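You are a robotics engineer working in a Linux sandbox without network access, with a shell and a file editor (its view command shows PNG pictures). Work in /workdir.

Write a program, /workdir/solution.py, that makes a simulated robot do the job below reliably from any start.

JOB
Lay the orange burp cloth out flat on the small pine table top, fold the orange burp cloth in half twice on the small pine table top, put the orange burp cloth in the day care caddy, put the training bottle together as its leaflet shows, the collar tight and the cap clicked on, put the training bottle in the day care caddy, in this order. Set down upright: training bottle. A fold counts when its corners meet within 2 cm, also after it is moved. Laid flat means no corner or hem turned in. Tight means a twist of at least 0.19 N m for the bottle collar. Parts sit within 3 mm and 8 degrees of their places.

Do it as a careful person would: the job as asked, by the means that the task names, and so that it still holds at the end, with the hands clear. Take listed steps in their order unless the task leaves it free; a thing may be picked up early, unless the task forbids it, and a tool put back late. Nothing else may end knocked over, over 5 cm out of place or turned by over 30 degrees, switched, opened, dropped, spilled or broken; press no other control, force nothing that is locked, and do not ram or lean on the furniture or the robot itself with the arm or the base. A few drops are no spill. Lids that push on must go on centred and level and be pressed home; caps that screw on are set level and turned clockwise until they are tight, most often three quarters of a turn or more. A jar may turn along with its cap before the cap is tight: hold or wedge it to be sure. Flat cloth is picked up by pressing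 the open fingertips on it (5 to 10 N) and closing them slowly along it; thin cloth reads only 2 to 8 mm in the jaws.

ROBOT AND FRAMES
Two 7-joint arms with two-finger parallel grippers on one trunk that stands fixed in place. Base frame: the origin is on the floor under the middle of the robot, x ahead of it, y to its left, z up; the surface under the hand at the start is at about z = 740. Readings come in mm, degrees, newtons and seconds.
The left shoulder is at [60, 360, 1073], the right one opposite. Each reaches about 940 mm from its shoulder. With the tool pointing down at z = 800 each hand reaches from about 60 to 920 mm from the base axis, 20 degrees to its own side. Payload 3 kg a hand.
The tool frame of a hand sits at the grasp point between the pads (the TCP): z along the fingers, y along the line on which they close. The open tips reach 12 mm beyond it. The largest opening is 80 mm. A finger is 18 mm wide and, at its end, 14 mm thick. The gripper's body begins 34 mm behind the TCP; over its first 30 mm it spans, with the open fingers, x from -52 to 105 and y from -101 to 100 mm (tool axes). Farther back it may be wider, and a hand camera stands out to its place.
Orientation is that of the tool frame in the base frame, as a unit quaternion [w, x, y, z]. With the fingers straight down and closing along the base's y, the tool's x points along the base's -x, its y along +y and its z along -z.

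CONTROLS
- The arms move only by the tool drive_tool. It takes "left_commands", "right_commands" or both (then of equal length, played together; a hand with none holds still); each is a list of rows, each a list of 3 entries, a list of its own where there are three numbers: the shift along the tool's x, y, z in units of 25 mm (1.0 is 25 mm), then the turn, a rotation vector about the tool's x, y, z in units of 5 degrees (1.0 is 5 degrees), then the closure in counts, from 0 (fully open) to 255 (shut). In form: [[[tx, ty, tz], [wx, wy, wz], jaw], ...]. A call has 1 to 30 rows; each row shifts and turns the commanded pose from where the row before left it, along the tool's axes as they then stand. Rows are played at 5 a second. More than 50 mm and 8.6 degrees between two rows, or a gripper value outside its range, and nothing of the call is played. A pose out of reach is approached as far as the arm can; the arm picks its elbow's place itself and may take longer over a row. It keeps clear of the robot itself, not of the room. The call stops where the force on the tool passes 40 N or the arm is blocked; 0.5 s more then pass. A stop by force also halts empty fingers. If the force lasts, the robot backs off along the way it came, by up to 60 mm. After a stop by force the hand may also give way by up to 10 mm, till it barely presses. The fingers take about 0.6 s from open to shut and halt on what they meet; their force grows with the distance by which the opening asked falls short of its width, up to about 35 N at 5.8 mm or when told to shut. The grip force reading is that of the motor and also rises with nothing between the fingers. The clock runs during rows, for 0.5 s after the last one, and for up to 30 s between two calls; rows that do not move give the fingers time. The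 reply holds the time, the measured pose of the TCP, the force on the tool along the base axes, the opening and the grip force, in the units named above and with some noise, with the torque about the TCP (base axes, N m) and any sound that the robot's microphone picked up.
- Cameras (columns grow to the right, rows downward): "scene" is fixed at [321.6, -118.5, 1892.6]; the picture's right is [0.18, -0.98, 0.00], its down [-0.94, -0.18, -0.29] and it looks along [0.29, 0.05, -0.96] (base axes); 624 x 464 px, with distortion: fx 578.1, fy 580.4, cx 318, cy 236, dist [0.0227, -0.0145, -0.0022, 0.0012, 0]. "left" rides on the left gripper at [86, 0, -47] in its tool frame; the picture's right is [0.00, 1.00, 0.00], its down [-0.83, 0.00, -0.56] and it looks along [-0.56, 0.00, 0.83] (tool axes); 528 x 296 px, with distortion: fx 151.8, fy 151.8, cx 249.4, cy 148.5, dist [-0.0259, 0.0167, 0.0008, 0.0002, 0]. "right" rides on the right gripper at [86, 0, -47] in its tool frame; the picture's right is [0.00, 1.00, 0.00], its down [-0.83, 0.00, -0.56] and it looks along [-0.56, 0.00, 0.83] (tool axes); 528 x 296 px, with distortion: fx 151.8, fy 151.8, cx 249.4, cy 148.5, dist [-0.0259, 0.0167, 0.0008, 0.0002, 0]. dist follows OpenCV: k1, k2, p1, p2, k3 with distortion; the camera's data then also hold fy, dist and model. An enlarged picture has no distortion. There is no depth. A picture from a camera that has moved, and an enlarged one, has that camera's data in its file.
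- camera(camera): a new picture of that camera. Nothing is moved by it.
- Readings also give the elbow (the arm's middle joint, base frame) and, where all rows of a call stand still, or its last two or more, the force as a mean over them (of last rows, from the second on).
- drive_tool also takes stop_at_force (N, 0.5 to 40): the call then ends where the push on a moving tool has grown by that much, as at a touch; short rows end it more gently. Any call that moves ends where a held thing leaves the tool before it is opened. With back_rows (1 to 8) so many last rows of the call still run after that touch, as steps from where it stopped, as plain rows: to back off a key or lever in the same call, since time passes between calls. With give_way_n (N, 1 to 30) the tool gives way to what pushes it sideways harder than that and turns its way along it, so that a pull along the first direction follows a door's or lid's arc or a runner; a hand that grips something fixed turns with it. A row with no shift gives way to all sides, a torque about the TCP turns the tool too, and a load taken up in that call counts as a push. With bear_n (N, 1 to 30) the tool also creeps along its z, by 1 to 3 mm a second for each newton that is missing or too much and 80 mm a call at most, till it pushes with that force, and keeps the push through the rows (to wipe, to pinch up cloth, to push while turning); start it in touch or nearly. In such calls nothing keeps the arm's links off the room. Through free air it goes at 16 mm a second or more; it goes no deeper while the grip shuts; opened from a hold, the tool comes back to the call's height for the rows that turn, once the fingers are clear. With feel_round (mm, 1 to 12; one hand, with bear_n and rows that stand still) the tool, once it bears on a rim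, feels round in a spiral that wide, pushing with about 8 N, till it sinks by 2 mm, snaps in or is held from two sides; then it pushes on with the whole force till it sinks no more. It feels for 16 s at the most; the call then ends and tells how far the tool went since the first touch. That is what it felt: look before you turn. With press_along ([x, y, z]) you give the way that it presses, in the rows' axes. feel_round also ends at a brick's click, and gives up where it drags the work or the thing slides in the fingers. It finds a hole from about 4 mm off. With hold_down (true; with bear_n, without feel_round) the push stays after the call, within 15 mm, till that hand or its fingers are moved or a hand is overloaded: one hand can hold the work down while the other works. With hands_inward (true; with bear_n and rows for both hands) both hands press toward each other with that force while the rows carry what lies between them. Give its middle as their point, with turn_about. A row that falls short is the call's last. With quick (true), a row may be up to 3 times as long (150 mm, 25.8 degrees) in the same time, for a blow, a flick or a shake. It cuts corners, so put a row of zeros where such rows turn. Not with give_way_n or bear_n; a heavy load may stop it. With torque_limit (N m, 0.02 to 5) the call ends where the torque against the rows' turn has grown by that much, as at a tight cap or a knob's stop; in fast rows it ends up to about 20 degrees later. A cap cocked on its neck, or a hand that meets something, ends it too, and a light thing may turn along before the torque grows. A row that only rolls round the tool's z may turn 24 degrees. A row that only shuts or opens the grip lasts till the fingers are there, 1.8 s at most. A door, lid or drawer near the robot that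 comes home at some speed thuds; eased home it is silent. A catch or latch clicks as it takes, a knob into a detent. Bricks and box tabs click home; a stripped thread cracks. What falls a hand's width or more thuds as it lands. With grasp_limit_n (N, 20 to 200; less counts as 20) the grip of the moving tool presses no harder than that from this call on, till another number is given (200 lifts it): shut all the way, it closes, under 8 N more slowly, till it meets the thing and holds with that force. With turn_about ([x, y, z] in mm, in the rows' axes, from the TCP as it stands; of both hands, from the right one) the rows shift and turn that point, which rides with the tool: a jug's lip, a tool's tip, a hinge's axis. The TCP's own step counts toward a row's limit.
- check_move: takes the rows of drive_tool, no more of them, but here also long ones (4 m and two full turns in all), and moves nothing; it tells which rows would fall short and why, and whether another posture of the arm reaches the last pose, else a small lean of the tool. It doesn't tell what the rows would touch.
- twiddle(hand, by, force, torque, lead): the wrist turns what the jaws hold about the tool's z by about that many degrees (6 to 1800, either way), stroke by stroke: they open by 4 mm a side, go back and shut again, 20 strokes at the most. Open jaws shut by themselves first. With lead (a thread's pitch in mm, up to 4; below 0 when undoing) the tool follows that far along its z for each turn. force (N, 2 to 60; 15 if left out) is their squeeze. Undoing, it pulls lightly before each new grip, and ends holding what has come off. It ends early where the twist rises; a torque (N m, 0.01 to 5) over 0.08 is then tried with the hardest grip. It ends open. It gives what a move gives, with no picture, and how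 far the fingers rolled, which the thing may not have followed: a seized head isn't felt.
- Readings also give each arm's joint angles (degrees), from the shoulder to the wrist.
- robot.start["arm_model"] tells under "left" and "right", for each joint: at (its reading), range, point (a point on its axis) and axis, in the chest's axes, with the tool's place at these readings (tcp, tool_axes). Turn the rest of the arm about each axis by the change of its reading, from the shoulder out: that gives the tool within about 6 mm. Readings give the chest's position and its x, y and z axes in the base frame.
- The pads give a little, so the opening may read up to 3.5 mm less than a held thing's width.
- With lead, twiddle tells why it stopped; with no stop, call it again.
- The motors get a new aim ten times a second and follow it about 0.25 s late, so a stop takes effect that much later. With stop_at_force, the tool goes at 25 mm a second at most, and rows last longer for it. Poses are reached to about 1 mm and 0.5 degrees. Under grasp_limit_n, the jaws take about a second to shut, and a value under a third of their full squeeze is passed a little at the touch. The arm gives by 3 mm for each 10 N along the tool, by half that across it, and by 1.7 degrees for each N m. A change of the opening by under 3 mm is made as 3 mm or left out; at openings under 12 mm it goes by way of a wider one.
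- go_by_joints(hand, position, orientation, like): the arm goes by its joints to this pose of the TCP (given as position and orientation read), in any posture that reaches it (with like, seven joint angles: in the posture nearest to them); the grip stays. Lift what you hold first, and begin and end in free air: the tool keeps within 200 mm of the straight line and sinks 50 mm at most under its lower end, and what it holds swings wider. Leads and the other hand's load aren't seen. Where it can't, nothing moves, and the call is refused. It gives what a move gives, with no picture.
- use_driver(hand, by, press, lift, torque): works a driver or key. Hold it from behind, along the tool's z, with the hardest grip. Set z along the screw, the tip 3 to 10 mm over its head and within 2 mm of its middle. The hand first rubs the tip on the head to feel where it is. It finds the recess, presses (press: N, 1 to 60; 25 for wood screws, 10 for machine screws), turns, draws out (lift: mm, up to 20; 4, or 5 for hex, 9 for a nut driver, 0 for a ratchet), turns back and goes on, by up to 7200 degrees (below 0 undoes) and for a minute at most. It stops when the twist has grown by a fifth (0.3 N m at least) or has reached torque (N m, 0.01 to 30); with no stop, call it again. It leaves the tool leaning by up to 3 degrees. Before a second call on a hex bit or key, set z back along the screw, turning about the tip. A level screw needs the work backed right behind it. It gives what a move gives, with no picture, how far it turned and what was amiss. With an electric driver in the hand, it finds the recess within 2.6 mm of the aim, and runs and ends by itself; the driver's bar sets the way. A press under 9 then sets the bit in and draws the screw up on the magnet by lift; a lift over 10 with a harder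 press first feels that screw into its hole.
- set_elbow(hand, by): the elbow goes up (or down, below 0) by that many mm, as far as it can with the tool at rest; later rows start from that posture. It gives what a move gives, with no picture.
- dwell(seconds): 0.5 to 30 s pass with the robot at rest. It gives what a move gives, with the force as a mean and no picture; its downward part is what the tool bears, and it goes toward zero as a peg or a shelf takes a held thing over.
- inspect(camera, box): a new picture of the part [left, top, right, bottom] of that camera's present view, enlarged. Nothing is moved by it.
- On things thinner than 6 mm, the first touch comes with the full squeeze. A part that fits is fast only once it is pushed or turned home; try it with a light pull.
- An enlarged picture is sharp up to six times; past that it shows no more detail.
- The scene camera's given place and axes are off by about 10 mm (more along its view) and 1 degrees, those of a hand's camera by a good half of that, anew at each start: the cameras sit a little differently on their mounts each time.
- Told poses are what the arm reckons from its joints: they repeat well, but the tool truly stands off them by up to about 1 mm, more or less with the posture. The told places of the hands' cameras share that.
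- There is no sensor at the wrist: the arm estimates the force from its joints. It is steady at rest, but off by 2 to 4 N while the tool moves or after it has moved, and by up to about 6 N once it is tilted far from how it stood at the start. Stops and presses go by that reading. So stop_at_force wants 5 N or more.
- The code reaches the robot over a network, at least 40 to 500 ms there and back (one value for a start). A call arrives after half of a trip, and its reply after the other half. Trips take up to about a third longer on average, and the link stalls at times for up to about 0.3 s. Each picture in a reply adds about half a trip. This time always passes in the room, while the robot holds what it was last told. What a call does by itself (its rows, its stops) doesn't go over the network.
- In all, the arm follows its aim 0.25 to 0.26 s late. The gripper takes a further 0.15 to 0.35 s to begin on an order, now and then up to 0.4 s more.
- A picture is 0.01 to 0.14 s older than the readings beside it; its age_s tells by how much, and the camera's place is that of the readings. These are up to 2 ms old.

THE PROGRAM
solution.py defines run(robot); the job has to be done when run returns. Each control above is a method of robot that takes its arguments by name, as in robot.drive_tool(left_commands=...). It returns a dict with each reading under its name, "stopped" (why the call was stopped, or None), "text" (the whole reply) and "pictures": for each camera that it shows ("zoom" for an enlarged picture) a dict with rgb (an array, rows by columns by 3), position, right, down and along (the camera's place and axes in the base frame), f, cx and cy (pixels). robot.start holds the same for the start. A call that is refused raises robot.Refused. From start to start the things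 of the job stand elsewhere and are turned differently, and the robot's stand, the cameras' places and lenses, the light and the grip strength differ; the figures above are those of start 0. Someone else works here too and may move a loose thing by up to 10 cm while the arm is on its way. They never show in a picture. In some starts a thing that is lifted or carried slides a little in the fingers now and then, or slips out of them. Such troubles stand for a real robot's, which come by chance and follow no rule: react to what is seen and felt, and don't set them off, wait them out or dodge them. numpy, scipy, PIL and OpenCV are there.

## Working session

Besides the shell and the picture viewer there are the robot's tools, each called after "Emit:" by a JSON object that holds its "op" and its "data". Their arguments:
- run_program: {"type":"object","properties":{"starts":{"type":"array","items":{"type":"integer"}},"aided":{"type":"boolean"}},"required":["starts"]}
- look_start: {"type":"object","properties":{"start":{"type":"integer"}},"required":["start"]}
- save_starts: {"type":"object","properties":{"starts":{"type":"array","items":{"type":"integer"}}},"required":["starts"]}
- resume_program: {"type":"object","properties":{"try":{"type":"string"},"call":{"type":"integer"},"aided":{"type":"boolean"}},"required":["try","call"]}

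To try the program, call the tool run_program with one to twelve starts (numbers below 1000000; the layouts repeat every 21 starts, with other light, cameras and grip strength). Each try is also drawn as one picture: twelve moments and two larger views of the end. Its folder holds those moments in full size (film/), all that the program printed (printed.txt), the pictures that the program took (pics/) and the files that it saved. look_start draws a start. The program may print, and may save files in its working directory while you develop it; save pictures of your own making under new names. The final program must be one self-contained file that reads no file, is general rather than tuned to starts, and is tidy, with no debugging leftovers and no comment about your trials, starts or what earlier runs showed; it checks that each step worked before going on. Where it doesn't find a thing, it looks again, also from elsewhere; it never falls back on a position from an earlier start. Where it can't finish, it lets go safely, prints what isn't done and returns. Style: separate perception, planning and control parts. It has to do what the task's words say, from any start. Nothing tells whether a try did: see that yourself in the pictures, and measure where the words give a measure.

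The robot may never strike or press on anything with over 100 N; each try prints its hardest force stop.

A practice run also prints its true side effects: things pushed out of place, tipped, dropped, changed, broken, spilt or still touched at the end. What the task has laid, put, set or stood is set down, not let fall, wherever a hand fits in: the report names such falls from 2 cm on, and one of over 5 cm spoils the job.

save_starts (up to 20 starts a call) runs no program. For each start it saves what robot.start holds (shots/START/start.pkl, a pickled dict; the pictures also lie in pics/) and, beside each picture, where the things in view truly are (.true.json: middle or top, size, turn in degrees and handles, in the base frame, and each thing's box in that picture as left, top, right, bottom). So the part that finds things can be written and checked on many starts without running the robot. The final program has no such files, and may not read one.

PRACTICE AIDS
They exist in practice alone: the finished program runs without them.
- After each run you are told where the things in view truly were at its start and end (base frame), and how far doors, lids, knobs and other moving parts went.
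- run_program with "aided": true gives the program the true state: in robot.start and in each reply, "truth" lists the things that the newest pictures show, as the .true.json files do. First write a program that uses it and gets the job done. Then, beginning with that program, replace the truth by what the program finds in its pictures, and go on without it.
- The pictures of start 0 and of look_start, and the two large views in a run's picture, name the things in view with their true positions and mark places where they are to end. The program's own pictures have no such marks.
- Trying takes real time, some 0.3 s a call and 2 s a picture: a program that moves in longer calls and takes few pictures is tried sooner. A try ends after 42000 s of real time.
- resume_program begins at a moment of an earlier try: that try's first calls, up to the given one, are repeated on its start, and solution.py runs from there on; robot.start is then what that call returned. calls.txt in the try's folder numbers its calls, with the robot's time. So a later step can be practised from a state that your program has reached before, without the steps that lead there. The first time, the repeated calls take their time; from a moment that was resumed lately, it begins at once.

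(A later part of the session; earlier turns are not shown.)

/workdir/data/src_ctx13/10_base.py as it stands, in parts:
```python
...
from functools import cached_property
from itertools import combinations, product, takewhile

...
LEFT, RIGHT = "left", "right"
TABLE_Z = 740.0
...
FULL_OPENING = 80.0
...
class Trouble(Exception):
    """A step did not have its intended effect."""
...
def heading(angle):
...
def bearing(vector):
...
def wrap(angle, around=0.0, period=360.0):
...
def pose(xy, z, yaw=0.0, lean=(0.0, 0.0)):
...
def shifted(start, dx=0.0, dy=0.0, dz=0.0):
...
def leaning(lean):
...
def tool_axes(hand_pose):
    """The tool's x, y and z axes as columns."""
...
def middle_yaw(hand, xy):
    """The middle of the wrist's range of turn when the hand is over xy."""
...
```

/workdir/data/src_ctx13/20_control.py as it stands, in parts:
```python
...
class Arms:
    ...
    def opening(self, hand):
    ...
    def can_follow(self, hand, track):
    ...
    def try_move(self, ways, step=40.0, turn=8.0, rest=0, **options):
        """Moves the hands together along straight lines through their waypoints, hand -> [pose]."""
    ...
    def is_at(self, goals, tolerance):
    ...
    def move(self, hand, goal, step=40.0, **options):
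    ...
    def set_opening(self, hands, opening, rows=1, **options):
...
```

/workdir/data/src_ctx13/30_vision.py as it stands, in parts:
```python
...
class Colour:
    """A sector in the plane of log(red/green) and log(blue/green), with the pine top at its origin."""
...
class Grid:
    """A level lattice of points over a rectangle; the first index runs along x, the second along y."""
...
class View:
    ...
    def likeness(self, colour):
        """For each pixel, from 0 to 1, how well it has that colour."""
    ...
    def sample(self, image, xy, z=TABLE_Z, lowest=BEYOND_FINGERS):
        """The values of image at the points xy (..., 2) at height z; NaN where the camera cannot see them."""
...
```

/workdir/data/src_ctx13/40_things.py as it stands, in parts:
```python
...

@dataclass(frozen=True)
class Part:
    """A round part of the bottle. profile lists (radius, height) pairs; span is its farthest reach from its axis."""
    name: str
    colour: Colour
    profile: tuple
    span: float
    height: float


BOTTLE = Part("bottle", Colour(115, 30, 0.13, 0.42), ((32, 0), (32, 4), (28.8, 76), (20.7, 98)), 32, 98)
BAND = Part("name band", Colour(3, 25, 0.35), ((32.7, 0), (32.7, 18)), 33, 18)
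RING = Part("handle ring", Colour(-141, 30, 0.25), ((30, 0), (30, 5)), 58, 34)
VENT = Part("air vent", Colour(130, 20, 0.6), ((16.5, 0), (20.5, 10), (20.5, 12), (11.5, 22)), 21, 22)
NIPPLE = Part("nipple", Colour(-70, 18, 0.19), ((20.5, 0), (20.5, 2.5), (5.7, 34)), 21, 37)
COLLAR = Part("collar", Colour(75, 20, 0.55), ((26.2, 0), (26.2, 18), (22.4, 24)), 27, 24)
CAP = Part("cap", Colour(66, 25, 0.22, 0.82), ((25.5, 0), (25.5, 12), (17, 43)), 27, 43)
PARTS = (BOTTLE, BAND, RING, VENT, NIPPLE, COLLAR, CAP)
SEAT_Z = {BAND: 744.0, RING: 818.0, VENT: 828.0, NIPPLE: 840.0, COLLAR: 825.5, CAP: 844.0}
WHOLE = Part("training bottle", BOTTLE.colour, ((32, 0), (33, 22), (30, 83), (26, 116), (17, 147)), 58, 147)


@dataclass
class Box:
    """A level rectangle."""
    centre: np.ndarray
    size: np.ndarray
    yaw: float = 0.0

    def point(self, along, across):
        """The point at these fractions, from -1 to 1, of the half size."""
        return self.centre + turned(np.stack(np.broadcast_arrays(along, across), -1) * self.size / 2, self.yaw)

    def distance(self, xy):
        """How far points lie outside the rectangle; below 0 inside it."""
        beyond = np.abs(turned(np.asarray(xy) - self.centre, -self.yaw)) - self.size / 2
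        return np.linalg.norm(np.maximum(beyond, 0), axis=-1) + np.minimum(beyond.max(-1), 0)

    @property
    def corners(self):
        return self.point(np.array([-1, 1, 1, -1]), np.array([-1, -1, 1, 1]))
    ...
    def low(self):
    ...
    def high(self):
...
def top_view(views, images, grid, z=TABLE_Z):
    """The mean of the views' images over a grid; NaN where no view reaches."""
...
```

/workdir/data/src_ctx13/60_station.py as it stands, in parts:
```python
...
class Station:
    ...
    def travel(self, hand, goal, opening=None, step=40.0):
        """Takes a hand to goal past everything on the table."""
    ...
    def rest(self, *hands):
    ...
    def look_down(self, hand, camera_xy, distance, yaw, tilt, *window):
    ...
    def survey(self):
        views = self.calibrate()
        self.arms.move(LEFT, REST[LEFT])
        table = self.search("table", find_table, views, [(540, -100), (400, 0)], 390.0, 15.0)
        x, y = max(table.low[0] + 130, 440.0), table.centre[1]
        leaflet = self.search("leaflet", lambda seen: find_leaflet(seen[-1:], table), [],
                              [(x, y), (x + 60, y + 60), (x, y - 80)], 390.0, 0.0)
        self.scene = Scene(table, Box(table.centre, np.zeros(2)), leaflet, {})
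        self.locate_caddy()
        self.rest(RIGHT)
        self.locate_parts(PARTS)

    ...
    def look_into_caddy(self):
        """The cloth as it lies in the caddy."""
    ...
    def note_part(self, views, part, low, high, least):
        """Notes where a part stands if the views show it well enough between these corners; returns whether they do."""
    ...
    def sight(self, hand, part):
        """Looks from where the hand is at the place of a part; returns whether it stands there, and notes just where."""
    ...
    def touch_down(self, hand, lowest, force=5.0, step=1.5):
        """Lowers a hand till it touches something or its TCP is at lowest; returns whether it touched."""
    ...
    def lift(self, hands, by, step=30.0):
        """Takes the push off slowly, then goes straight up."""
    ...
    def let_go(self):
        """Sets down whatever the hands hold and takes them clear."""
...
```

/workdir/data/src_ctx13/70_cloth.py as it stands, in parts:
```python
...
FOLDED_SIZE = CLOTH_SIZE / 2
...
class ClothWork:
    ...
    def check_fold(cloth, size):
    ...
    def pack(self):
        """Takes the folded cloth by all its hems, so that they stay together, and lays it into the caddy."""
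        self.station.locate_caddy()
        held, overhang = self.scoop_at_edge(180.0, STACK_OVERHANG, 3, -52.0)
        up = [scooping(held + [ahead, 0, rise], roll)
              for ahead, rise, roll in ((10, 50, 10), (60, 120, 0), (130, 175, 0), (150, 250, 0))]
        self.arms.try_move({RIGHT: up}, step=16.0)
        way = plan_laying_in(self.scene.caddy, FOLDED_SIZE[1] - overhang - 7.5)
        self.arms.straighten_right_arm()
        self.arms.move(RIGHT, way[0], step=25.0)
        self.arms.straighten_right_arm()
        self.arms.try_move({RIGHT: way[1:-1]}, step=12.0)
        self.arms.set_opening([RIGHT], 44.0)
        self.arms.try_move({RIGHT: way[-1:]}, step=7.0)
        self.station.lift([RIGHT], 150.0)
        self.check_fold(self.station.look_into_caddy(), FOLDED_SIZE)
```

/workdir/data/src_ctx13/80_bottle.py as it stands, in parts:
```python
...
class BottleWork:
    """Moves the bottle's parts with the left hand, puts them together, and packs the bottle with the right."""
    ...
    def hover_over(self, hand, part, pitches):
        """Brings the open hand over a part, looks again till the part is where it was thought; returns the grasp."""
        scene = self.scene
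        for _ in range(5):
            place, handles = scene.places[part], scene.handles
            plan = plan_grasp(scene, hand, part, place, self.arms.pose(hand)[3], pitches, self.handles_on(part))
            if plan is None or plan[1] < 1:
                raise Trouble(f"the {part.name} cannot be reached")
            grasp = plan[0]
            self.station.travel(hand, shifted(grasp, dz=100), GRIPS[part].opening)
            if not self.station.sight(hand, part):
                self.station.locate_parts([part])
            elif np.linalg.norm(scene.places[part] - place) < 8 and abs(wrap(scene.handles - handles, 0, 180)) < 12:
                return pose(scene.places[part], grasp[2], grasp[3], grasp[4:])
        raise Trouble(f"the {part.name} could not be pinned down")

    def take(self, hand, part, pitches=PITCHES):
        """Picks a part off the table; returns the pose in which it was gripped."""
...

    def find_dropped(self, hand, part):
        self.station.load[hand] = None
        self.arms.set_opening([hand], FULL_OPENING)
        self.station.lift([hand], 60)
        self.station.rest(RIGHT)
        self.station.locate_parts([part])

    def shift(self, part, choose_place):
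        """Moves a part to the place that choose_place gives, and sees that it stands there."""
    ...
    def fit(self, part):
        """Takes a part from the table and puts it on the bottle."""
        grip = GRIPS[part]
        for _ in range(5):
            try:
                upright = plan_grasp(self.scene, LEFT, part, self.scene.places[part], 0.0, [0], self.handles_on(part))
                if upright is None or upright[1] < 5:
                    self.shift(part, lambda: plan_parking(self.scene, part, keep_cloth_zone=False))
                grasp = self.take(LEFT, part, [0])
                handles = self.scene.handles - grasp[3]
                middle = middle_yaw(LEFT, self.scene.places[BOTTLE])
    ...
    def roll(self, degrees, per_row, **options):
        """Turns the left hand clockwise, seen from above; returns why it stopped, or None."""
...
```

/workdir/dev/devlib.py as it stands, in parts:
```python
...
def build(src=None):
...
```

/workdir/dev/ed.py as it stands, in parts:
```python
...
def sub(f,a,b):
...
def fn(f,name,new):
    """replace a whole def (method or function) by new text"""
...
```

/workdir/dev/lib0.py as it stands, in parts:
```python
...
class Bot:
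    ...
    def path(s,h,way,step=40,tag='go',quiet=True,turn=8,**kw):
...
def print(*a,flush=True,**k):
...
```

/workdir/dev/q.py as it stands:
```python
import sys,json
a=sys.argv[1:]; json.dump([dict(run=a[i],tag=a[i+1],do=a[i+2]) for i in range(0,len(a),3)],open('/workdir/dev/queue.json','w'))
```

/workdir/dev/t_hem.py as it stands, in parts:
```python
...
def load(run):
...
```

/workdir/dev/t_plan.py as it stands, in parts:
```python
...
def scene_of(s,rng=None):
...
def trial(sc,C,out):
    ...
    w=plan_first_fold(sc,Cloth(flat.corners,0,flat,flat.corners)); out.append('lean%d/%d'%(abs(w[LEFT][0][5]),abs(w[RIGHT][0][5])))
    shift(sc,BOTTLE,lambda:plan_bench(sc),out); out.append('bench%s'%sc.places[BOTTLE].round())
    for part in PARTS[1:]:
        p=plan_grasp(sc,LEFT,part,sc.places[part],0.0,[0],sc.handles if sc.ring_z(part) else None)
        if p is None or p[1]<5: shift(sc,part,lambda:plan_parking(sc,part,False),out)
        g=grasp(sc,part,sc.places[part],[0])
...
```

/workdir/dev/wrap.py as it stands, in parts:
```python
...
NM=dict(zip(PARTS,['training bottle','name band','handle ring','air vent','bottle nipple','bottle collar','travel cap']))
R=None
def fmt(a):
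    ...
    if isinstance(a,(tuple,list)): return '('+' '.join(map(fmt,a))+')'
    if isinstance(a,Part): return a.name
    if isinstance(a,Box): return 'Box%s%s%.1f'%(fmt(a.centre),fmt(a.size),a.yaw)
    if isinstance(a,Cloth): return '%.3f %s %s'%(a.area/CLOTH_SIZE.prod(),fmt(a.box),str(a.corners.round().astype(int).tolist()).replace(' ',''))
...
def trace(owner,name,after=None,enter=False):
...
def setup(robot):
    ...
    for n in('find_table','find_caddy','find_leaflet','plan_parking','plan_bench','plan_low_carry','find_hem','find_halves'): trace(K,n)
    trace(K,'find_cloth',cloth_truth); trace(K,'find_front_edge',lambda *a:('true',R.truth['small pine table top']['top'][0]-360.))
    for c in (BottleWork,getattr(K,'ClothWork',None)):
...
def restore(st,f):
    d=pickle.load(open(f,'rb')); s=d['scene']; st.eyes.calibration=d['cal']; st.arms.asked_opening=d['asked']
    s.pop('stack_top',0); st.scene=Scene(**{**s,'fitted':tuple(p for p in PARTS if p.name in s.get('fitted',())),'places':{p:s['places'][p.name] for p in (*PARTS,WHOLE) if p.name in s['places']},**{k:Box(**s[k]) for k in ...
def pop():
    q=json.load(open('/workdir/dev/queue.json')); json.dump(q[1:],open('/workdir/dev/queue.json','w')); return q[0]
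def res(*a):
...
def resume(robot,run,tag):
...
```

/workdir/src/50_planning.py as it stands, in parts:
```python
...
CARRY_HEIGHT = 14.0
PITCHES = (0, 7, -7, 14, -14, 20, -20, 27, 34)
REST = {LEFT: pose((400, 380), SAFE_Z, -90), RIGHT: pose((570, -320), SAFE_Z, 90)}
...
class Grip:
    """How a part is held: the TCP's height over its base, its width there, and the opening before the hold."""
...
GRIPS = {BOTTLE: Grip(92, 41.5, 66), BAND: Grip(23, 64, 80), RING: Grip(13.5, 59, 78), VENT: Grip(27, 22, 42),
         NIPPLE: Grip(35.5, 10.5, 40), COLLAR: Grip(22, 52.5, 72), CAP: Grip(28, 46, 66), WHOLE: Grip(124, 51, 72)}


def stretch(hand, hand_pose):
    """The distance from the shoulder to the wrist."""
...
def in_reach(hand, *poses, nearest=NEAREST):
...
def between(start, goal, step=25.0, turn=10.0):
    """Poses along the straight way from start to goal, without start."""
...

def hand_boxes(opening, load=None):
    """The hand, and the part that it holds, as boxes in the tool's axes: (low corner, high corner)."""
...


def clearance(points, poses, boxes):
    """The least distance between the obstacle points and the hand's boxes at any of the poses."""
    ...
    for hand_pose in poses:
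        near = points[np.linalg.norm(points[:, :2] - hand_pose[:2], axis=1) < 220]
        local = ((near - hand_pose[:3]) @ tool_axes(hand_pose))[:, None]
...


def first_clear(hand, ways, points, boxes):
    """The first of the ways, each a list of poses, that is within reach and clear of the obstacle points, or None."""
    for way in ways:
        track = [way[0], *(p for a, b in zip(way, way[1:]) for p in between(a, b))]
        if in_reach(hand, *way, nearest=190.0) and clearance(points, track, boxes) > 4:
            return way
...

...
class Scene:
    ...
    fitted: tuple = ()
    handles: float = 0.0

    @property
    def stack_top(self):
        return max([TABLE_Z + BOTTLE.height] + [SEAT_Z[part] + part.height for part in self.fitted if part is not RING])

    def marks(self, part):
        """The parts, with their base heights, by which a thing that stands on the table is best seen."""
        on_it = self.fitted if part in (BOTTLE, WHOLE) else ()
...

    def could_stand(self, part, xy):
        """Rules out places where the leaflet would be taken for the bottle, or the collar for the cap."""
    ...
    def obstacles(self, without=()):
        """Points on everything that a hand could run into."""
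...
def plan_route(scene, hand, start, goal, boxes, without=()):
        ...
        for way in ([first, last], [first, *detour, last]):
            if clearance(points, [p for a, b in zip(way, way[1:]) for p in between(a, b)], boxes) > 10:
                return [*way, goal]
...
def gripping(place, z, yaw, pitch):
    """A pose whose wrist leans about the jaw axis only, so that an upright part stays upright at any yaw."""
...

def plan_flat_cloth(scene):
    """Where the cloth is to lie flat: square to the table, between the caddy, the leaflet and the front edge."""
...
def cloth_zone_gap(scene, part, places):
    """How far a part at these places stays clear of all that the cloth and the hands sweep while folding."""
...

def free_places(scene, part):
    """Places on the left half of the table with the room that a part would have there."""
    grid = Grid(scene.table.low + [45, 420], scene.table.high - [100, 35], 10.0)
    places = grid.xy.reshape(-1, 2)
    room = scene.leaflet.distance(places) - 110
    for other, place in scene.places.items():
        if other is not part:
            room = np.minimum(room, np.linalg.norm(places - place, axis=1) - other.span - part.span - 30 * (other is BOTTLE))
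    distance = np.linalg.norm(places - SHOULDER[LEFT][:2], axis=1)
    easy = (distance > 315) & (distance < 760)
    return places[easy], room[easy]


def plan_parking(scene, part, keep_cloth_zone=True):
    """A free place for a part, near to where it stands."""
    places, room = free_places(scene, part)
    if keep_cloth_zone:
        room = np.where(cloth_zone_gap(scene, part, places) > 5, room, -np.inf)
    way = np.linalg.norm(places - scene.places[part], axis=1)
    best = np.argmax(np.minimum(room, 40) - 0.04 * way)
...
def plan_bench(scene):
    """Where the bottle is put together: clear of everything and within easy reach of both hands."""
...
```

View /workdir/view/a.jpg

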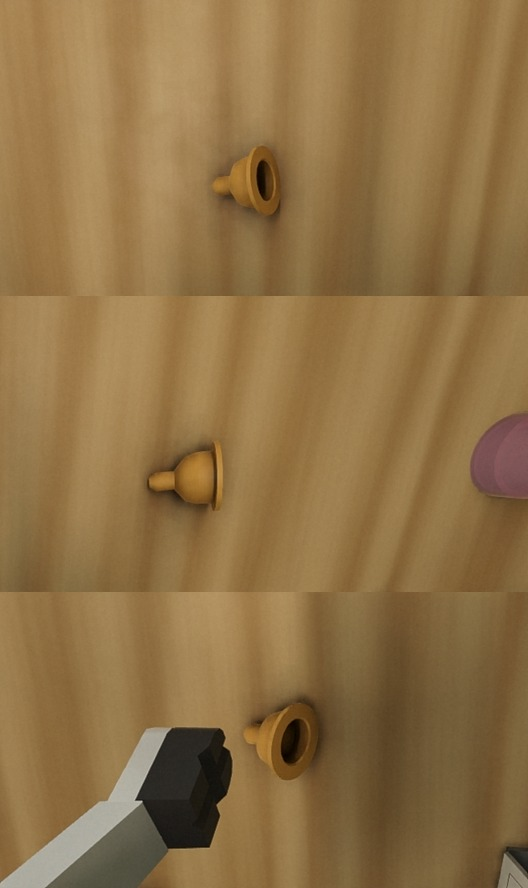

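```bash
cd /workdir && python - <<'E'
import sys; sys.path.insert(0,'/workdir/dev')
from ed import *
sub('40_things.py','''NIPPLE = Part("nipple", Colour(-70, 18, 0.19), ((20.5, 0), (20.5, 2.5), (5.7, 34)), 21, 37)''',
'''NIPPLE = Part("nipple", Colour(-70, 18, 0.19),
              ((20.5, 0), (20.5, 2.5), (16.5, 2.6), (15, 11), (11, 18), (5.4, 23), (5.7, 34)), 21, 37)''')
sub('40_things.py','''@dataclass
class Cloth:''','''@dataclass
class Lie:
    """How a part rests: the middle of its foot, and the tilt of its axis from upright toward a bearing."""
    foot: np.ndarray
    tilt: float
    toward: float

    @classmethod
    def resting(cls, part, middle, tilt, toward, base_z=TABLE_Z):
        lie = cls(np.zeros(3), tilt, toward)
        lie.foot = np.array([*(middle - lie.on_axis(part.height / 2)[:2]), base_z - lie.circles(part)[..., 2].min()])
        return lie

    @cached_property
    def turn(self):
        return leaning(self.tilt * heading(self.toward))

    def on_axis(self, height):
        return self.foot + height * self.turn[:, 2]

    def circles(self, part, seat=0.0):
        """Points around each circle of the profile of a part that sits that far up the axis, (circles, points, 3)."""
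        around = heading(np.arange(0.0, 360.0, 15.0)).T @ self.turn[:, :2].T
        return np.array([self.on_axis(seat + height) + radius * around for radius, height in part.profile])


def silhouette(view, circles, grid, z):
    """What a round body hides from the camera of a grid at height z."""
    rays = circles - view.centre
    hidden = view.centre[:2] + rays[..., :2] * (z - view.centre[2]) / rays[..., 2:]
    pixels = np.round(16 * (hidden - grid.low) / grid.pitch).astype(np.int32)[..., ::-1]
    mask = np.zeros(grid.xy.shape[:2], np.float32)
    for pair in zip(pixels, pixels[1:]):
        cv2.fillConvexPoly(mask, cv2.convexHull(np.concatenate(pair)), 1.0, shift=4)
    return mask


def find_lie(views, part, marks, near):
    """How a part rests near a place, by the silhouettes of its marks (part, base height), and how well that fits."""
    z, pitch, slack = TABLE_Z + 25, (part.height + 30) / 60, 24
    tries = [(tilt, toward, TABLE_Z) for tilt in range(15, 180, 15) for toward in range(0, 360, 15)]
    tries += [(tilt, 0, TABLE_Z + raised) for tilt in (0, 180) for raised in (0, 18)]
    for _ in range(3):
        grid, wider = (Grid.around(near, cells * pitch, pitch) for cells in (60, 60 + slack))
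        layers = [(view, mark, seat - TABLE_Z, np.nan_to_num(view.sample(view.likeness(mark.colour) - 0.5, wider.xy, z)))
                  for view in views for mark, seat in marks]
        fits = []
        for tilt, toward, base_z in tries:
            lie = Lie.resting(part, near, tilt, toward, base_z)
            masks = [silhouette(view, lie.circles(mark, seat), grid, z) for view, mark, seat, _ in layers]
            scores = sum(cv2.matchTemplate(layer[3], mask, cv2.TM_CCORR) for layer, mask in zip(layers, masks))
            place, score = Grid.around(near, slack * pitch, pitch).best(scores)
            fits.append((score, 2 * score / np.sum(masks), place, (tilt, toward, base_z)))
        fits.sort(key=lambda fit: -fit[0])
        _, match, near, best = fits[0]
        tilt, toward, base_z = best
        tries = [fit[3] for fit in fits[:30]] + [(tilt + a, toward + b, base_z + c) for a, b, c in product(
            (-5, 0, 5), (-5, 0, 5), (0, 6)) if 0 <= tilt + a <= 180]
    return Lie.resting(part, near, *best), match


@dataclass
class Cloth:''')
E
cat > dev/t_lie.py <<'E'
import sys; sys.path.insert(0,'/workdir/dev')
from devlib import *
K=build(); from core import *
V=pickle.load(open('/workdir/runs/118_start249/views.pk','rb'))
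t=time.time(); lie,m=find_lie(V,NIPPLE,[(NIPPLE,740)],np.array([592,162.])); print(lie,lie.on_axis(18.5),m,time.time()-t)
E
python dev/t_lie.py
```

```text
Lie(foot=array([592.9, 151.5, 759.6]), tilt=115, toward=190) [576.4 148.6 751.7] 0.51030314 1.136183261871338
```

```bash
cd /workdir && python - <<'E'
import sys; sys.path.insert(0,'/workdir/dev')
from ed import *
sub('10_base.py','from itertools import combinations, product, takewhile','from itertools import combinations, islice, product, takewhile')
sub('40_things.py','''def silhouette(view''','''def find_patch(views, marks, grid, preference):
    """The place on a grid that best has the colours of the marks, wherever and however they lie."""
    seen = sum(top_view(views, [view.likeness(mark.colour) for view in views], grid, TABLE_Z + 25) for mark, _ in marks)
    return grid.best(ndimage.gaussian_filter(np.nan_to_num(seen), 12 / grid.pitch) * preference)[0]


def silhouette(view''')
sub('50_planning.py','PITCHES = (0, 7, -7, 14, -14, 20, -20, 27, 34)','PITCHES = (0, 7, -7, 14, -14, 20, -20, 27, 34, 41)')
sub('50_planning.py','''WHOLE: Grip(124, 51, 72)}
''','''WHOLE: Grip(124, 51, 72)}
WAIST = {BOTTLE: 90.0, BAND: 9.0, RING: 3.0, VENT: 11.0, NIPPLE: 3.0, COLLAR: 10.0, CAP: 8.0, WHOLE: 120.0}
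WRIST_BOX = np.array([[(-145, -145, -260), (145, 145, -150)]], float)
''')
sub('50_planning.py','''def hand_boxes(''','''def track_along(way, step=25.0, turn=10.0):
    return [way[0], *(p for a, b in zip(way, way[1:]) for p in between(a, b, step, turn))]


def hand_boxes(''')
sub('50_planning.py','''        track = [way[0], *(p for a, b in zip(way, way[1:]) for p in between(a, b))]
        if in_reach(hand, *way, nearest=190.0) and clearance(points, track, boxes) > 4:''','''        if in_reach(hand, *way, nearest=190.0) and clearance(points, track_along(way), boxes) > 4:''')
sub('50_planning.py','''clearance(points, [p for a, b in zip(way, way[1:]) for p in between(a, b)], boxes) > 10''','''clearance(points, track_along(way)[1:], boxes) > 10''')
sub('50_planning.py',"axis=1) < 220]","axis=1) < 220 + 2 * np.hypot(*hand_pose[4:])]")
sub('50_planning.py','''def first_clear(''','''def is_over_table(hand_pose, boxes):
    up = tool_axes(hand_pose)[2]
    return hand_pose[2] + (boxes * up).min(1).sum(1).min() > TABLE_Z + 2


def first_clear(''')
sub('50_planning.py','''def plan_flat_cloth(scene):''','''def backed_off(hand_pose, distance):
    return shifted(hand_pose, *(-distance * tool_axes(hand_pose)[:, 2]))


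def plan_rolls(hand, part, lie, boxes):
    """Grips across a fallen part's axis, each with the pitch and height at which it then stands nearly upright."""
    waist = GRIPS[part].height if lie.tilt < 30 else WAIST[part]
    hold, body = lie.on_axis(waist), lie.circles(part).reshape(-1, 3)
    heights = {left: Lie.resting(part, np.zeros(2), left, 0.0).on_axis(waist)[2] for left in range(0, 125, 5)}
    bearings, rolls = [lie.toward] if lie.tilt % 180 else range(0, 180, 30), []
    for toward, side, pitch in product(bearings, (1, -1), range(-70, 71, 5)):
        grip = backed_off(gripping(hold, hold[2], wrap(toward + 90 - 90 * side, middle_yaw(hand, hold)), pitch), 4.0)
        if in_reach(hand, grip) and is_over_table(grip, boxes) and clearance(body, [grip], boxes[2:]) > 3:
            options = [(2 * left + drop, pitch - side * (lie.tilt - left), z + drop)
                       for (left, z), drop in product(heights.items(), (1, 7, 13)) if left <= lie.tilt]
            for cost, last, z in sorted(options):
                if is_over_table(backed_off(gripping(hold, z, 0.0, last), 4.0), boxes):
                    rolls.append((cost + 0.2 * max(abs(pitch), abs(last)), grip, last, z))
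                    break
    return [roll[1:] for roll in sorted(rolls, key=lambda roll: roll[0])]


def plan_standing_up(scene, hand, part, lie):
    """Ways, best first, that take a fallen part, roll the wrist over in the air and let the part down on its foot."""
    points, boxes = scene.obstacles([part]), np.vstack([hand_boxes(FULL_OPENING), WRIST_BOX])
    places, room = free_places(scene, part)
    places = places[np.argsort(0.1 * np.linalg.norm(places - lie.foot[:2], axis=1) - np.minimum(room, 50))[:400:20]]
    for grip, pitch, z in plan_rolls(hand, part, lie, boxes):
        top = TABLE_Z + 20 + np.linalg.norm(lie.circles(part) - grip[:3], axis=2).max()
        lifted = shifted(grip, dz=max(top - grip[2], 20.0))
        taking = [pose(grip, max(lifted[2], grip[2] + 110), grip[3]), backed_off(grip, 70.0), grip, lifted]
        if first_clear(hand, [taking], points, boxes):
            releases = (backed_off(gripping(place, z, grip[3] + turn, pitch), 4.0)
                        for place in places for turn in sorted(range(-300, 301, 30), key=abs))
            ways = ([lifted, pose(p, lifted[2], p[3], p[4:]), p, backed_off(p, 70.0)] for p in releases)
            if leaving := first_clear(hand, ways, points, boxes):
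                yield taking + leaving[1:]


def plan_flat_cloth(scene):''')
fn('60_station.py','locate_parts','''
    def scan_table(self):
        """Views of the table's left part from the left hand's camera, from other sides each time."""
        table = self.scene.table
        for lookouts in (((170, -170), (340, -170)), ((120, -20), (400, -40)), ((150, -400), (300, -380))):
            yield [self.look_down(LEFT, (table.low[0] + along, table.high[1] + across), 400.0, -90.0, 20.0,
                                  (table.low[0] + along, table.high[1] + across + 5), np.array([280, 240]))
                   for along, across in lookouts]

    def locate_parts(self, parts):
        """Finds upright parts on the table."""
        missing = list(parts)
        for views in self.scan_table():
            missing = [part for part in missing if not self.note_part(views, part, *self.scene.parts_area, 0.3)]
            if not missing:
                return
        raise Trouble(f"the {missing[0].name} was not found standing on the table")

    def find_fallen(self, part):
        """Looks for a part that is not where it was: how it lies, or None once it is noted as standing."""
        scene, marks = self.scene, self.scene.marks(part)
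        grid = Grid(*scene.parts_area, 4.0)
        preference = scene.could_stand(part, grid.xy) / (500 + np.linalg.norm(grid.xy - scene.places[part], axis=2))
        for views in self.scan_table():
            near = find_patch(views, marks, grid, preference)
            views = [self.look_down(LEFT, near + aside, 330.0, -90.0, 20.0, near, 70.0, (TABLE_Z, TABLE_Z + part.height))
                     for aside in ([0, 0], [-140, 0], [-20, 140])]
            if self.note_part(views, part, near - 60, near + 61, 0.55):
                return None
            lie, match = find_lie(views, part, marks, near)
            if match > 0.2 and (lie.tilt > 5 or lie.foot[2] > TABLE_Z + 10):
                return lie
            if self.note_part(views, part, near - 60, near + 61, 0.3):
                return None
            preference[np.linalg.norm(grid.xy - near, axis=2) < 50] = 0
        raise Trouble(f"the {part.name} was not found on the table")
''')
sub('50_planning.py','''    def could_stand(''','''    @property
    def parts_area(self):
        """The corners of the part of the table on which the bottle's parts are looked for."""
        return self.table.low + [0, 250], self.table.high + [-60, 10]

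    def could_stand(''')
fn('80_bottle.py','find_dropped','''
    def stand_up(self, part, lie):
        """Takes a fallen part across its axis and lets it down on its foot."""
        arms, hand = self.arms, LEFT if lie.foot[1] > -120 else RIGHT
        self.station.rest(RIGHT if hand == LEFT else LEFT)
        for way in islice(plan_standing_up(self.scene, hand, part, lie), 8):
            self.station.travel(hand, way[0], FULL_OPENING)
            if arms.can_follow(hand, track_along(way, 100.0, 30.0)[1:]):
                break
        else:
            raise Trouble(f"there is no way to stand the {part.name} up")
        hover, approach, grip, lifted, rolled, release, away = way
        arms.move(hand, approach, step=25.0)
        arms.try_move({hand: [grip]}, step=5.0, stop_at_force=9.0)
        if arms.is_at({hand: grip}, 4.0):
            arms.set_opening([hand], 0.0, rows=3, grasp_limit_n=20)
        if arms.opening(hand) < 0.8 * GRIPS[part].width or not arms.is_at({hand: grip}, 4.0):
            away = approach
        else:
            with suppress(Dropped):
                arms.try_move({hand: [lifted, rolled, shifted(release, dz=12)]}, step=15.0, turn=6.0)
                self.station.touch_down(hand, release[2], force=6.0, step=2.5)
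        arms.set_opening([hand], FULL_OPENING, rows=3)
        away = backed_off(arms.pose(hand), 70.0)
        self.scene.places[part] = arms.pose(hand)[:2]
        arms.try_move({hand: [away, pose(away, hover[2] + 30, away[3])]}, step=15.0)
        self.station.rest(RIGHT)

    def find_again(self, part):
        """Finds a part that is not where it was, and stands it up if it has fallen over."""
        for _ in range(5):
            lie = self.station.find_fallen(part)
            if lie is None:
                return
            self.stand_up(part, lie)
        raise Trouble(f"the {part.name} could not be stood up")

    def find_dropped(self, hand, part):
        self.station.load[hand] = None
        self.scene.places[part] = self.arms.pose(hand)[:2]
        self.arms.set_opening([hand], FULL_OPENING)
        self.station.lift([hand], 60)
        self.station.rest(RIGHT)
        self.find_again(part)
''')
sub('80_bottle.py','''        if arms.opening(hand) < 0.8 * GRIPS[part].width or not arms.is_at({hand: grip}, 4.0):
            away = approach
        else:
''','''        if 0.8 * GRIPS[part].width < arms.opening(hand) < 70:
''')
sub('80_bottle.py',"release, away = way","release, _ = way")
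sub('80_bottle.py','''            if not self.station.sight(hand, part):
                self.station.locate_parts([part])''','''            if not self.station.sight(hand, part):
                self.station.rest(RIGHT)
                self.find_again(part)
                self.station.rest(LEFT if hand == RIGHT else RIGHT)''')
sub('/workdir/dev/wrap.py',"    trace(K,'find_cloth',cloth_truth)","    trace(K,'find_patch'); trace(K,'find_lie',lambda r,v,p,*a:('mid',r[0].on_axis(p.height/2),'true',str({k:v for k,v in R.truth.get(NM.get(p,'training bottle'),{}).items() if k in('centre','tilt')})))\n    trace(K,'find_cloth',cloth_truth)")
sub('/workdir/dev/wrap.py',"    if isinstance(a,Part): return a.name","    if isinstance(a,Part): return a.name\n    if isinstance(a,Lie): return 'Lie%s t%d b%d'%(fmt(a.foot),a.tilt,a.toward)")
E
cat > dev/t_up.py <<'E'
from t_plan import *
rng=np.random.default_rng(0)
for part,tilt in((NIPPLE,115),(CAP,105),(BOTTLE,90),(VENT,130),(COLLAR,90),(COLLAR,180),(BOTTLE,0),(WHOLE,90)):
    out=[]; t=time.time()
    for s in range(21):
        sc,C=scene_of(s)
        if part is WHOLE: sc.places={WHOLE:plan_bench(sc)}; sc.fitted=PARTS[1:]
        lie=Lie.resting(part,sc.places[part],tilt,int(rng.integers(360)),740 if tilt else 758)
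        w=next(plan_standing_up(sc,LEFT,part,lie),None)
        if w is None: out.append('--'); continue
        p0,p1=(p[4:]@heading(p[3]) for p in(w[2],w[5])); out.append('%d/%d:%d'%(round(p0),round(p1),tilt-abs(p0-p1)))
    print(part.name,tilt,'%.1fs'%((time.time()-t)/21),*out)
E
cd dev && python t_up.py
```

```text
nipple 115 0.4s 20/-30:65 50/-25:40 -- -10/50:55 -25/50:40 10/50:75 0/50:65 -20/50:45 -10/50:55 20/-30:65 50/-25:40 -25/50:40 50/-25:40 50/-25:40 -25/50:40 50/-25:40 50/-25:40 -- -- -25/50:40 --
cap 105 0.4s -- 25/-30:50 -10/50:44 -- 5/-30:70 -- 5/55:55 -- -- -- -- -25/50:30 -- 0/50:55 -30/50:25 20/55:70 5/-30:70 -30/50:25 30/-30:44 -- -10/50:45
bottle 90 0.0s 25/-65:0 45/-45:0 0/-75:15 20/-70:0 -20/70:0 45/-45:0 40/-50:0 45/-45:0 20/-70:0 -15/70:5 40/-50:0 10/-70:10 30/-60:0 35/-55:0 0/75:14 45/-45:0 -20/70:0 45/-45:0 20/-70:0 45/-45:0 45/-45:0
air vent 130 0.4s -5/50:75 10/-30:90 -- -25/50:55 -25/50:55 -- -25/50:55 -- -- -10/50:70 -- -- 35/-30:65 -- -25/50:55 -25/50:55 0/50:80 -25/50:55 -10/50:70 25/-30:75 10/50:90
collar 90 0.4s 20/-30:40 50/-25:15 -30/50:10 -15/50:25 50/-25:15 -25/50:15 -- 15/-30:45 -30/50:10 35/-30:25 20/-30:40 -30/50:10 -- -- -30/50:10 -10/-35:65 -30/50:10 -- -10/50:30 40/-30:20 0/-35:55
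collar 180 1.2s 35/-35:110 40/-35:105 -20/55:105 40/-35:105 40/-35:105 -20/55:105 -- -10/55:115 40/-35:105 40/-35:105 40/-35:105 40/-35:105 -- -- 40/-35:105 -- 40/-35:105 40/-35:105 -20/55:105 40/-35:105 30/-35:115
bottle 0 0.1s 0/0:0 0/0:0 0/0:0 0/0:0 -45/-45:0 0/0:0 0/0:0 0/0:0 0/0:0 0/0:0 0/0:0 15/15:0 0/0:0 0/0:0 -- 0/0:0 0/0:0 0/0:0 0/0:0 0/0:0 0/0:0
training bottle 90 0.0s 45/-45:0 45/-45:0 45/-45:0 45/-45:0 45/-45:0 35/-55:0 45/-45:0 45/-45:0 30/-60:0 45/-45:0 25/-65:0 30/-60:0 45/-45:0 35/-55:0 45/-45:0 45/-45:0 45/-45:0 45/-45:0 45/-45:0 -30/60:0 45/-45:0
```

```bash
cd /workdir && python - <<'E'
import sys; sys.path.insert(0,'/workdir/dev')
from ed import *
sub('50_planning.py','''    handles: float = 0.0

''','''    handles: float = 0.0
    cloth_on_table: bool = True

''')
fn('50_planning.py','free_places','''
def free_places(scene, part):
    """Places on the left half of the table, off the cloth's zone, with the room that a part would have there."""
    grid = Grid(scene.table.low + [45, 420], scene.table.high - [100, 35], 10.0)
    places = grid.xy.reshape(-1, 2)
    room = scene.leaflet.distance(places) - 110
    for other, place in scene.places.items():
        if other is not part:
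            gap = other.span + part.span + 30 * (other is BOTTLE)
            room = np.minimum(room, np.linalg.norm(places - place, axis=1) - gap)
    distance = np.linalg.norm(places - SHOULDER[LEFT][:2], axis=1)
    usable = (distance > 315) & (distance < 760)
    if scene.cloth_on_table:
        usable &= cloth_zone_gap(scene, part, places) > 5
    return places[usable], room[usable]
''')
sub('50_planning.py','''def plan_parking(scene, part, keep_cloth_zone=True):''','''def plan_parking(scene, part):''')
sub('50_planning.py','''    if keep_cloth_zone:
        room = np.where(cloth_zone_gap(scene, part, places) > 5, room, -np.inf)
''','')
sub('80_bottle.py',", keep_cloth_zone=False","")
sub('70_cloth.py','''        self.check_fold(self.station.look_into_caddy(), FOLDED_SIZE)''','''        self.check_fold(self.station.look_into_caddy(), FOLDED_SIZE)
        self.scene.cloth_on_table = False''')
sub('/workdir/dev/t_plan.py',"plan_parking(sc,part,False)","plan_parking(sc,part)")
sub('/workdir/dev/t_plan.py',"    shift(sc,BOTTLE,lambda:plan_bench(sc),out)","    sc.cloth_on_table=False; shift(sc,BOTTLE,lambda:plan_bench(sc),out)")
sub('/workdir/dev/wrap.py',"s.pop('stack_top',0);","s.pop('stack_top',0); s.setdefault('cloth_on_table',any(t in f for t in('cleared','flat','fold')));")
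E
cat > dev/t_up.py <<'E'
from t_plan import *
rng=np.random.default_rng(0)
for part,tilt in((NIPPLE,115),(CAP,105),(BOTTLE,90),(VENT,130),(COLLAR,90)):
  for early in (0,1):
    out=[]; t=time.time()
    for s in range(21):
        sc,C=scene_of(s); sc.cloth_on_table=bool(early)
        if not early:
            sc.places[BOTTLE]=plan_bench(sc) if part is not BOTTLE else sc.places[BOTTLE]
            if part is not BOTTLE:
              for p in PARTS[1:PARTS.index(part)]: del sc.places[p]; sc.fitted+=(p,)
        elif cloth_zone_gap(sc,part,sc.places[part])>0: continue
        lie=Lie.resting(part,sc.places[part],tilt,int(rng.integers(360)),740 if tilt else 758)
        w=next(plan_standing_up(sc,LEFT,part,lie),None)
        if w is None:
            B=np.vstack([hand_boxes(FULL_OPENING), WRIST_BOX]); R=plan_rolls(LEFT,part,lie,B)
            out.append('[%d %d d%d]'%(len(R),sum(clearance(sc.obstacles([part]),[r[0]],B)>4 for r in R),np.linalg.norm(lie.foot[:2]-[60,360]))); continue
        p0,p1=(p[4:]@heading(p[3]) for p in(w[2],w[5])); out.append('%d'%(tilt-abs(p0-p1)+.5))
    print(part.name,tilt,early,'%.1fs'%((time.time()-t)/21),*out)
E
cd dev && python t_up.py
```

```text
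nipple 115 0 0.1s 45 40 40 55 40 40 50 40 50 50 [32 0 d664] 50 40 45 50 50 45 [7 0 d839] 40 40 40
nipple 115 1 0.1s 45 40 45 [27 0 d676] [16 0 d456] 40 105 40
cap 105 0 0.1s [20 0 d774] 50 45 40 55 65 25 45 [5 5 d800] [12 11 d822] [18 0 d779] 25 45 50 40 55 25 25 [22 0 d766] 55 25
cap 105 1 0.0s 45
bottle 90 0 0.0s 0 0 15 5 [4 2 d735] 5 0 0 0 0 0 [2 1 d285] [24 0 d599] 0 [3 0 d762] 0 0 15 0 0 0
bottle 90 1 0.0s 0 0 0 0 0 0 0 5 0 0 0 0 0 0
air vent 130 0 0.1s 60 70 55 75 55 65 55 80 55 60 70 65 75 [10 0 d707] 55 85 75 55 85 55 [28 0 d398]
air vent 130 1 0.1s 95 55 55
collar 90 0 0.1s 10 20 20 10 20 [28 0 d637] 10 25 30 20 10 10 [12 2 d810] 30 45 15 10 30 30 30 15
collar 90 1 0.0s 10 40 55 15
```

```bash
cd /workdir && python - <<'E'
import sys; sys.path.insert(0,'/workdir/dev')
from ed import *
sub('50_planning.py','''WAIST = {BOTTLE: 90.0, BAND: 9.0, RING: 3.0, VENT: 11.0, NIPPLE: 3.0, COLLAR: 10.0, CAP: 8.0, WHOLE: 120.0}
''','''FALLEN_GRIPS = {**GRIPS, BAND: Grip(9, 64, 80), VENT: Grip(11, 41, 60), NIPPLE: Grip(3, 41, 60),
                COLLAR: Grip(10, 52.5, 72), CAP: Grip(8, 51, 70)}
''')
sub('50_planning.py',"    waist = GRIPS[part].height if lie.tilt < 30 else WAIST[part]","    waist = (GRIPS if lie.tilt < 30 else FALLEN_GRIPS)[part].height")
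sub('50_planning.py',"np.vstack([hand_boxes(FULL_OPENING), WRIST_BOX])","np.vstack([hand_boxes(FALLEN_GRIPS[part].opening), WRIST_BOX])")
sub('80_bottle.py',"self.station.travel(hand, way[0], FULL_OPENING)","self.station.travel(hand, way[0], opening)")
sub('80_bottle.py',"        self.station.rest(RIGHT if hand == LEFT else LEFT)\n","        opening = FALLEN_GRIPS[part].opening\n        self.station.rest(RIGHT if hand == LEFT else LEFT)\n")
sub('80_bottle.py',"arms.opening(hand) < 70:","arms.opening(hand) < opening - 5:")
sub('80_bottle.py',"arms.set_opening([hand], FULL_OPENING, rows=3)","arms.set_opening([hand], opening, rows=3)")
E
cat > dev/top.py <<'E'
from wrap import *
import wrap,whole
def topple(st,b,part,place,yaw,p0=-20,p1=50):
    a=st.arms; g=b.take(LEFT,part,[p0]); z=Lie.resting(part,np.zeros(2),abs(p1-p0),0).on_axis(GRIPS[part].height)[2]+6
    st.travel(LEFT,gripping(place,g[2]+60,yaw,p0)); a.move(LEFT,gripping(place,g[2]+60,yaw,p1),step=15)
    a.try_move({LEFT:[gripping(place,z,yaw,p1)]},step=5,stop_at_force=6); a.set_opening([LEFT],80.,rows=3); st.load[LEFT]=None
    aw=backed_off(a.pose(LEFT),80); a.try_move({LEFT:[aw,pose(aw,aw[2]+60,aw[3])]},step=20); st.scene.places[part]=np.array(place,float)
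def run(robot):
    q=pop(); st=resume(robot,q['run'],q['tag']); b=BottleWork(st); R=wrap.R
    fl=K.find_lie; n=[0]
    def saving(views,part,marks,near):
        n[0]+=1; pickle.dump((views,part.name,near,dict(R.truth)),open('lie%d.pk'%n[0],'wb')); return fl(views,part,marks,near)
    K.find_lie=saving
    def case(part,place,yaw,**k):
        try:
            topple(st,b,part,place,yaw,**k); b.find_again(part); t=R.truth[NM.get(part,'training bottle')]
            res(part,'tilt',t['tilt'],'err',st.scene.places[part]-t['centre'][:2],'looks',n[0])
        except Trouble as e: res(part,'TROUBLE',str(e)); st.let_go()
    exec(q['do'],dict(globals(),st=st,b=b,a=st.arms,R=R,case=case))
E
dev/use.sh top; python dev/q.py 117_start249 packed "
st.rest(RIGHT)
case(NIPPLE,(520,20),-180)
case(CAP,(560,20),-120)
case(VENT,(450,0),-200)
case(BOTTLE,(560,0),-170,p0=0,p1=50)
case(COLLAR,(480,60),-180,p0=-25,p1=52)
"
```

```text
(no output)
```

Emit:
{"op": "resume_program", "data": {"try": "117_start249", "call": 364, "aided": true}}

```text
start 249: the program ran to its end; ended at 720 s after 107 calls; force stops 0; side effects: none; picture: runs/119_start249/film.png
truly, at the start (base frame, mm): orange burp cloth middle [413.0, -73.0, 751.0], its own corners [[318.0, -172.0, 741.0], [556.0, -235.0, 745.0], [509.0, 31.0, 741.0], [269.0, 91.0, 742.0]], 60% lying open; small pine table top top [610.0, -83.0, 740.0], turned 90.0 degrees; day caddy top [470.0, -395.0, 744.0], turned -90.0 degrees; training bottle middle [541.0, 211.0, 789.0], turned -7.0 degrees; name band middle [765.0, 264.0, 749.0], turned -86.0 degrees; handle ring middle [308.0, 289.0, 757.0], turned 73.0 degrees; air vent middle [415.0, 146.0, 751.0], turned 150.0 degrees; bottle nipple middle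 [642.0, 163.0, 758.0], turned -101.0 degrees; bottle collar middle [315.0, 158.0, 752.0], turned -32.0 degrees; travel cap middle [793.0, 166.0, 761.0], turned 102.0 degrees; bottle leaflet middle [794.0, -157.0, 873.0], turned -96.0 degrees; day care caddy middle [470.0, -395.0, 770.0], turned -90.0 degrees; chocolate chip blondie middle [510.0, 483.0, 754.0], turned -93.0 degrees; lemon bar middle [400.0, 483.0, 754.0], turned -89.0 degrees; small baking sheet middle [455.0, 520.0, 746.0], turned -90.0 degrees
truly, at the end (base frame, mm): orange burp cloth middle [472.0, -399.0, 746.0], its own corners [[381.0, -335.0, 745.0], [382.0, -333.0, 745.0], [386.0, -339.0, 748.0], [385.0, -332.0, 747.0]], 26% lying open; small pine table top top [610.0, -83.0, 740.0], turned 90.0 degrees; day caddy top [470.0, -395.0, 744.0], turned -90.0 degrees; training bottle middle [536.0, 271.0, 789.0], turned -11.0 degrees; name band middle [765.0, 264.0, 749.0], turned -86.0 degrees; handle ring middle [308.0, 289.0, 757.0], turned 73.0 degrees; air vent middle [417.0, 172.0, 751.0], turned 154.0 degrees; bottle nipple middle [547.0, 34.0, 758.0], turned 105.0 degrees; bottle collar middle [427.0, 339.0, 752.0], turned 13.0 degrees; travel cap middle [793.0, 166.0, 761.0], turned 102.0 degrees; lemon bar middle [400.0, 483.0, 754.0], turned -89.0 degrees; chocolate chip blondie middle [510.0, 483.0, 754.0], turned -93.0 degrees; small baking sheet middle [455.0, 520.0, 746.0], turned -90.0 degrees; fudge brownie middle [400.0, 558.0, 754.0], turned -87.0 degrees; raspberry bar middle [510.0, 558.0, 754.0], turned -91.0 degrees; day care caddy middle [470.0, -395.0, 770.0], turned -90.0 degrees
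truly, parts that move: brown pizza box inner wall turns from 90 (shut) to 0 (open) degrees: -0 at the start, -0 to -0 on the way, -0 at the end
```

```bash
cd /workdir && tail -5 dev/results.txt; grep -v plan_low runs/119*/steps.log | cut -c1-210
```

```text
119 nipple TROUBLE a hand did not get where it was sent (out of reach)
119 cap TROUBLE a hand did not get where it was sent (out of reach)
119 air vent TROUBLE a hand did not get where it was sent (out of reach)
119 bottle TROUBLE a hand did not get where it was sent (out of reach)
119 collar TROUBLE a hand did not get where it was sent (out of reach)
8 find_upright ((nipple 740.00)) [622.2 141.9] [663.2 182.9] -> ([640.5 162.2] 0.71) (err [-1.5 -0.8] tz 740.00 tilt 0)
8 hover_over left nipple (-20) -> [640.5 162.2 778.5  66.2  -8.1 -18.3]
12 take left nipple (-20) -> [640.5 162.2 778.5  66.2  -8.1 -18.3]
27 find_patch ((nipple 740.00)) [[0. 0. 0. ... 0. 0. 0.] [0. 0. 0. ... 0. 0. 0.] [0. 0. 0. ... 0. 0. 0.] ... [0. 0. 0. ... 0. 0. 0.] [0. 0. 0. ... 0. 0. 0.] [0. 0. 0. ... 0. 0. 0.]] -> [530.8  27.7]
37 find_upright (. . .) ((nipple 740.00)) [470.8 -32.3] [591.8  88.7] -> ([532.1  19.4] 0.24) (err [ 6.1 -1.6] tz 721.00 tilt 116)
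37 find_lie (. . .) nipple ((nipple 740.00)) [530.8  27.7] -> (Lie[542.   19.9 759.6] t115 b180 0.90) (mid [525.2  19.9 751.8] true {'centre': [526.0, 21.0, 752.0], 'tilt': 116})
41 can_follow left ([ 509.4   19.9  838.4 -180.   -25.     0. ] [ 482.6   19.9  805.9 -180.   -50.     0. ] [ 536.2   19.9  760.9 -180.   -50.     0. ] [ 536.2   19.9  790.8 -180.   -50.     0. ] [ 538.1   20.2
48 stand_up nipple Lie[542.   19.9 759.6] t115 b180 -> None
51 ! find_again nipple a hand did not get where it was sent (out of reach)
51 > let_go
58 let_go -> None
61 ! hover_over left cap (-20) a hand did not get where it was sent (out of reach)
61 ! take left cap (-20) a hand did not get where it was sent (out of reach)
61 > let_go
70 let_go -> None
73 ! hover_over left air vent (-20) a hand did not get where it was sent (out of reach)
73 ! take left air vent (-20) a hand did not get where it was sent (out of reach)
73 > let_go
82 let_go -> None
85 ! hover_over left bottle (0) a hand did not get where it was sent (out of reach)
85 ! take left bottle (0) a hand did not get where it was sent (out of reach)
85 > let_go
94 let_go -> None
98 ! hover_over left collar (-25) a hand did not get where it was sent (out of reach)
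98 ! take left collar (-25) a hand did not get where it was sent (out of reach)
98 > let_go
107 let_go -> None
```

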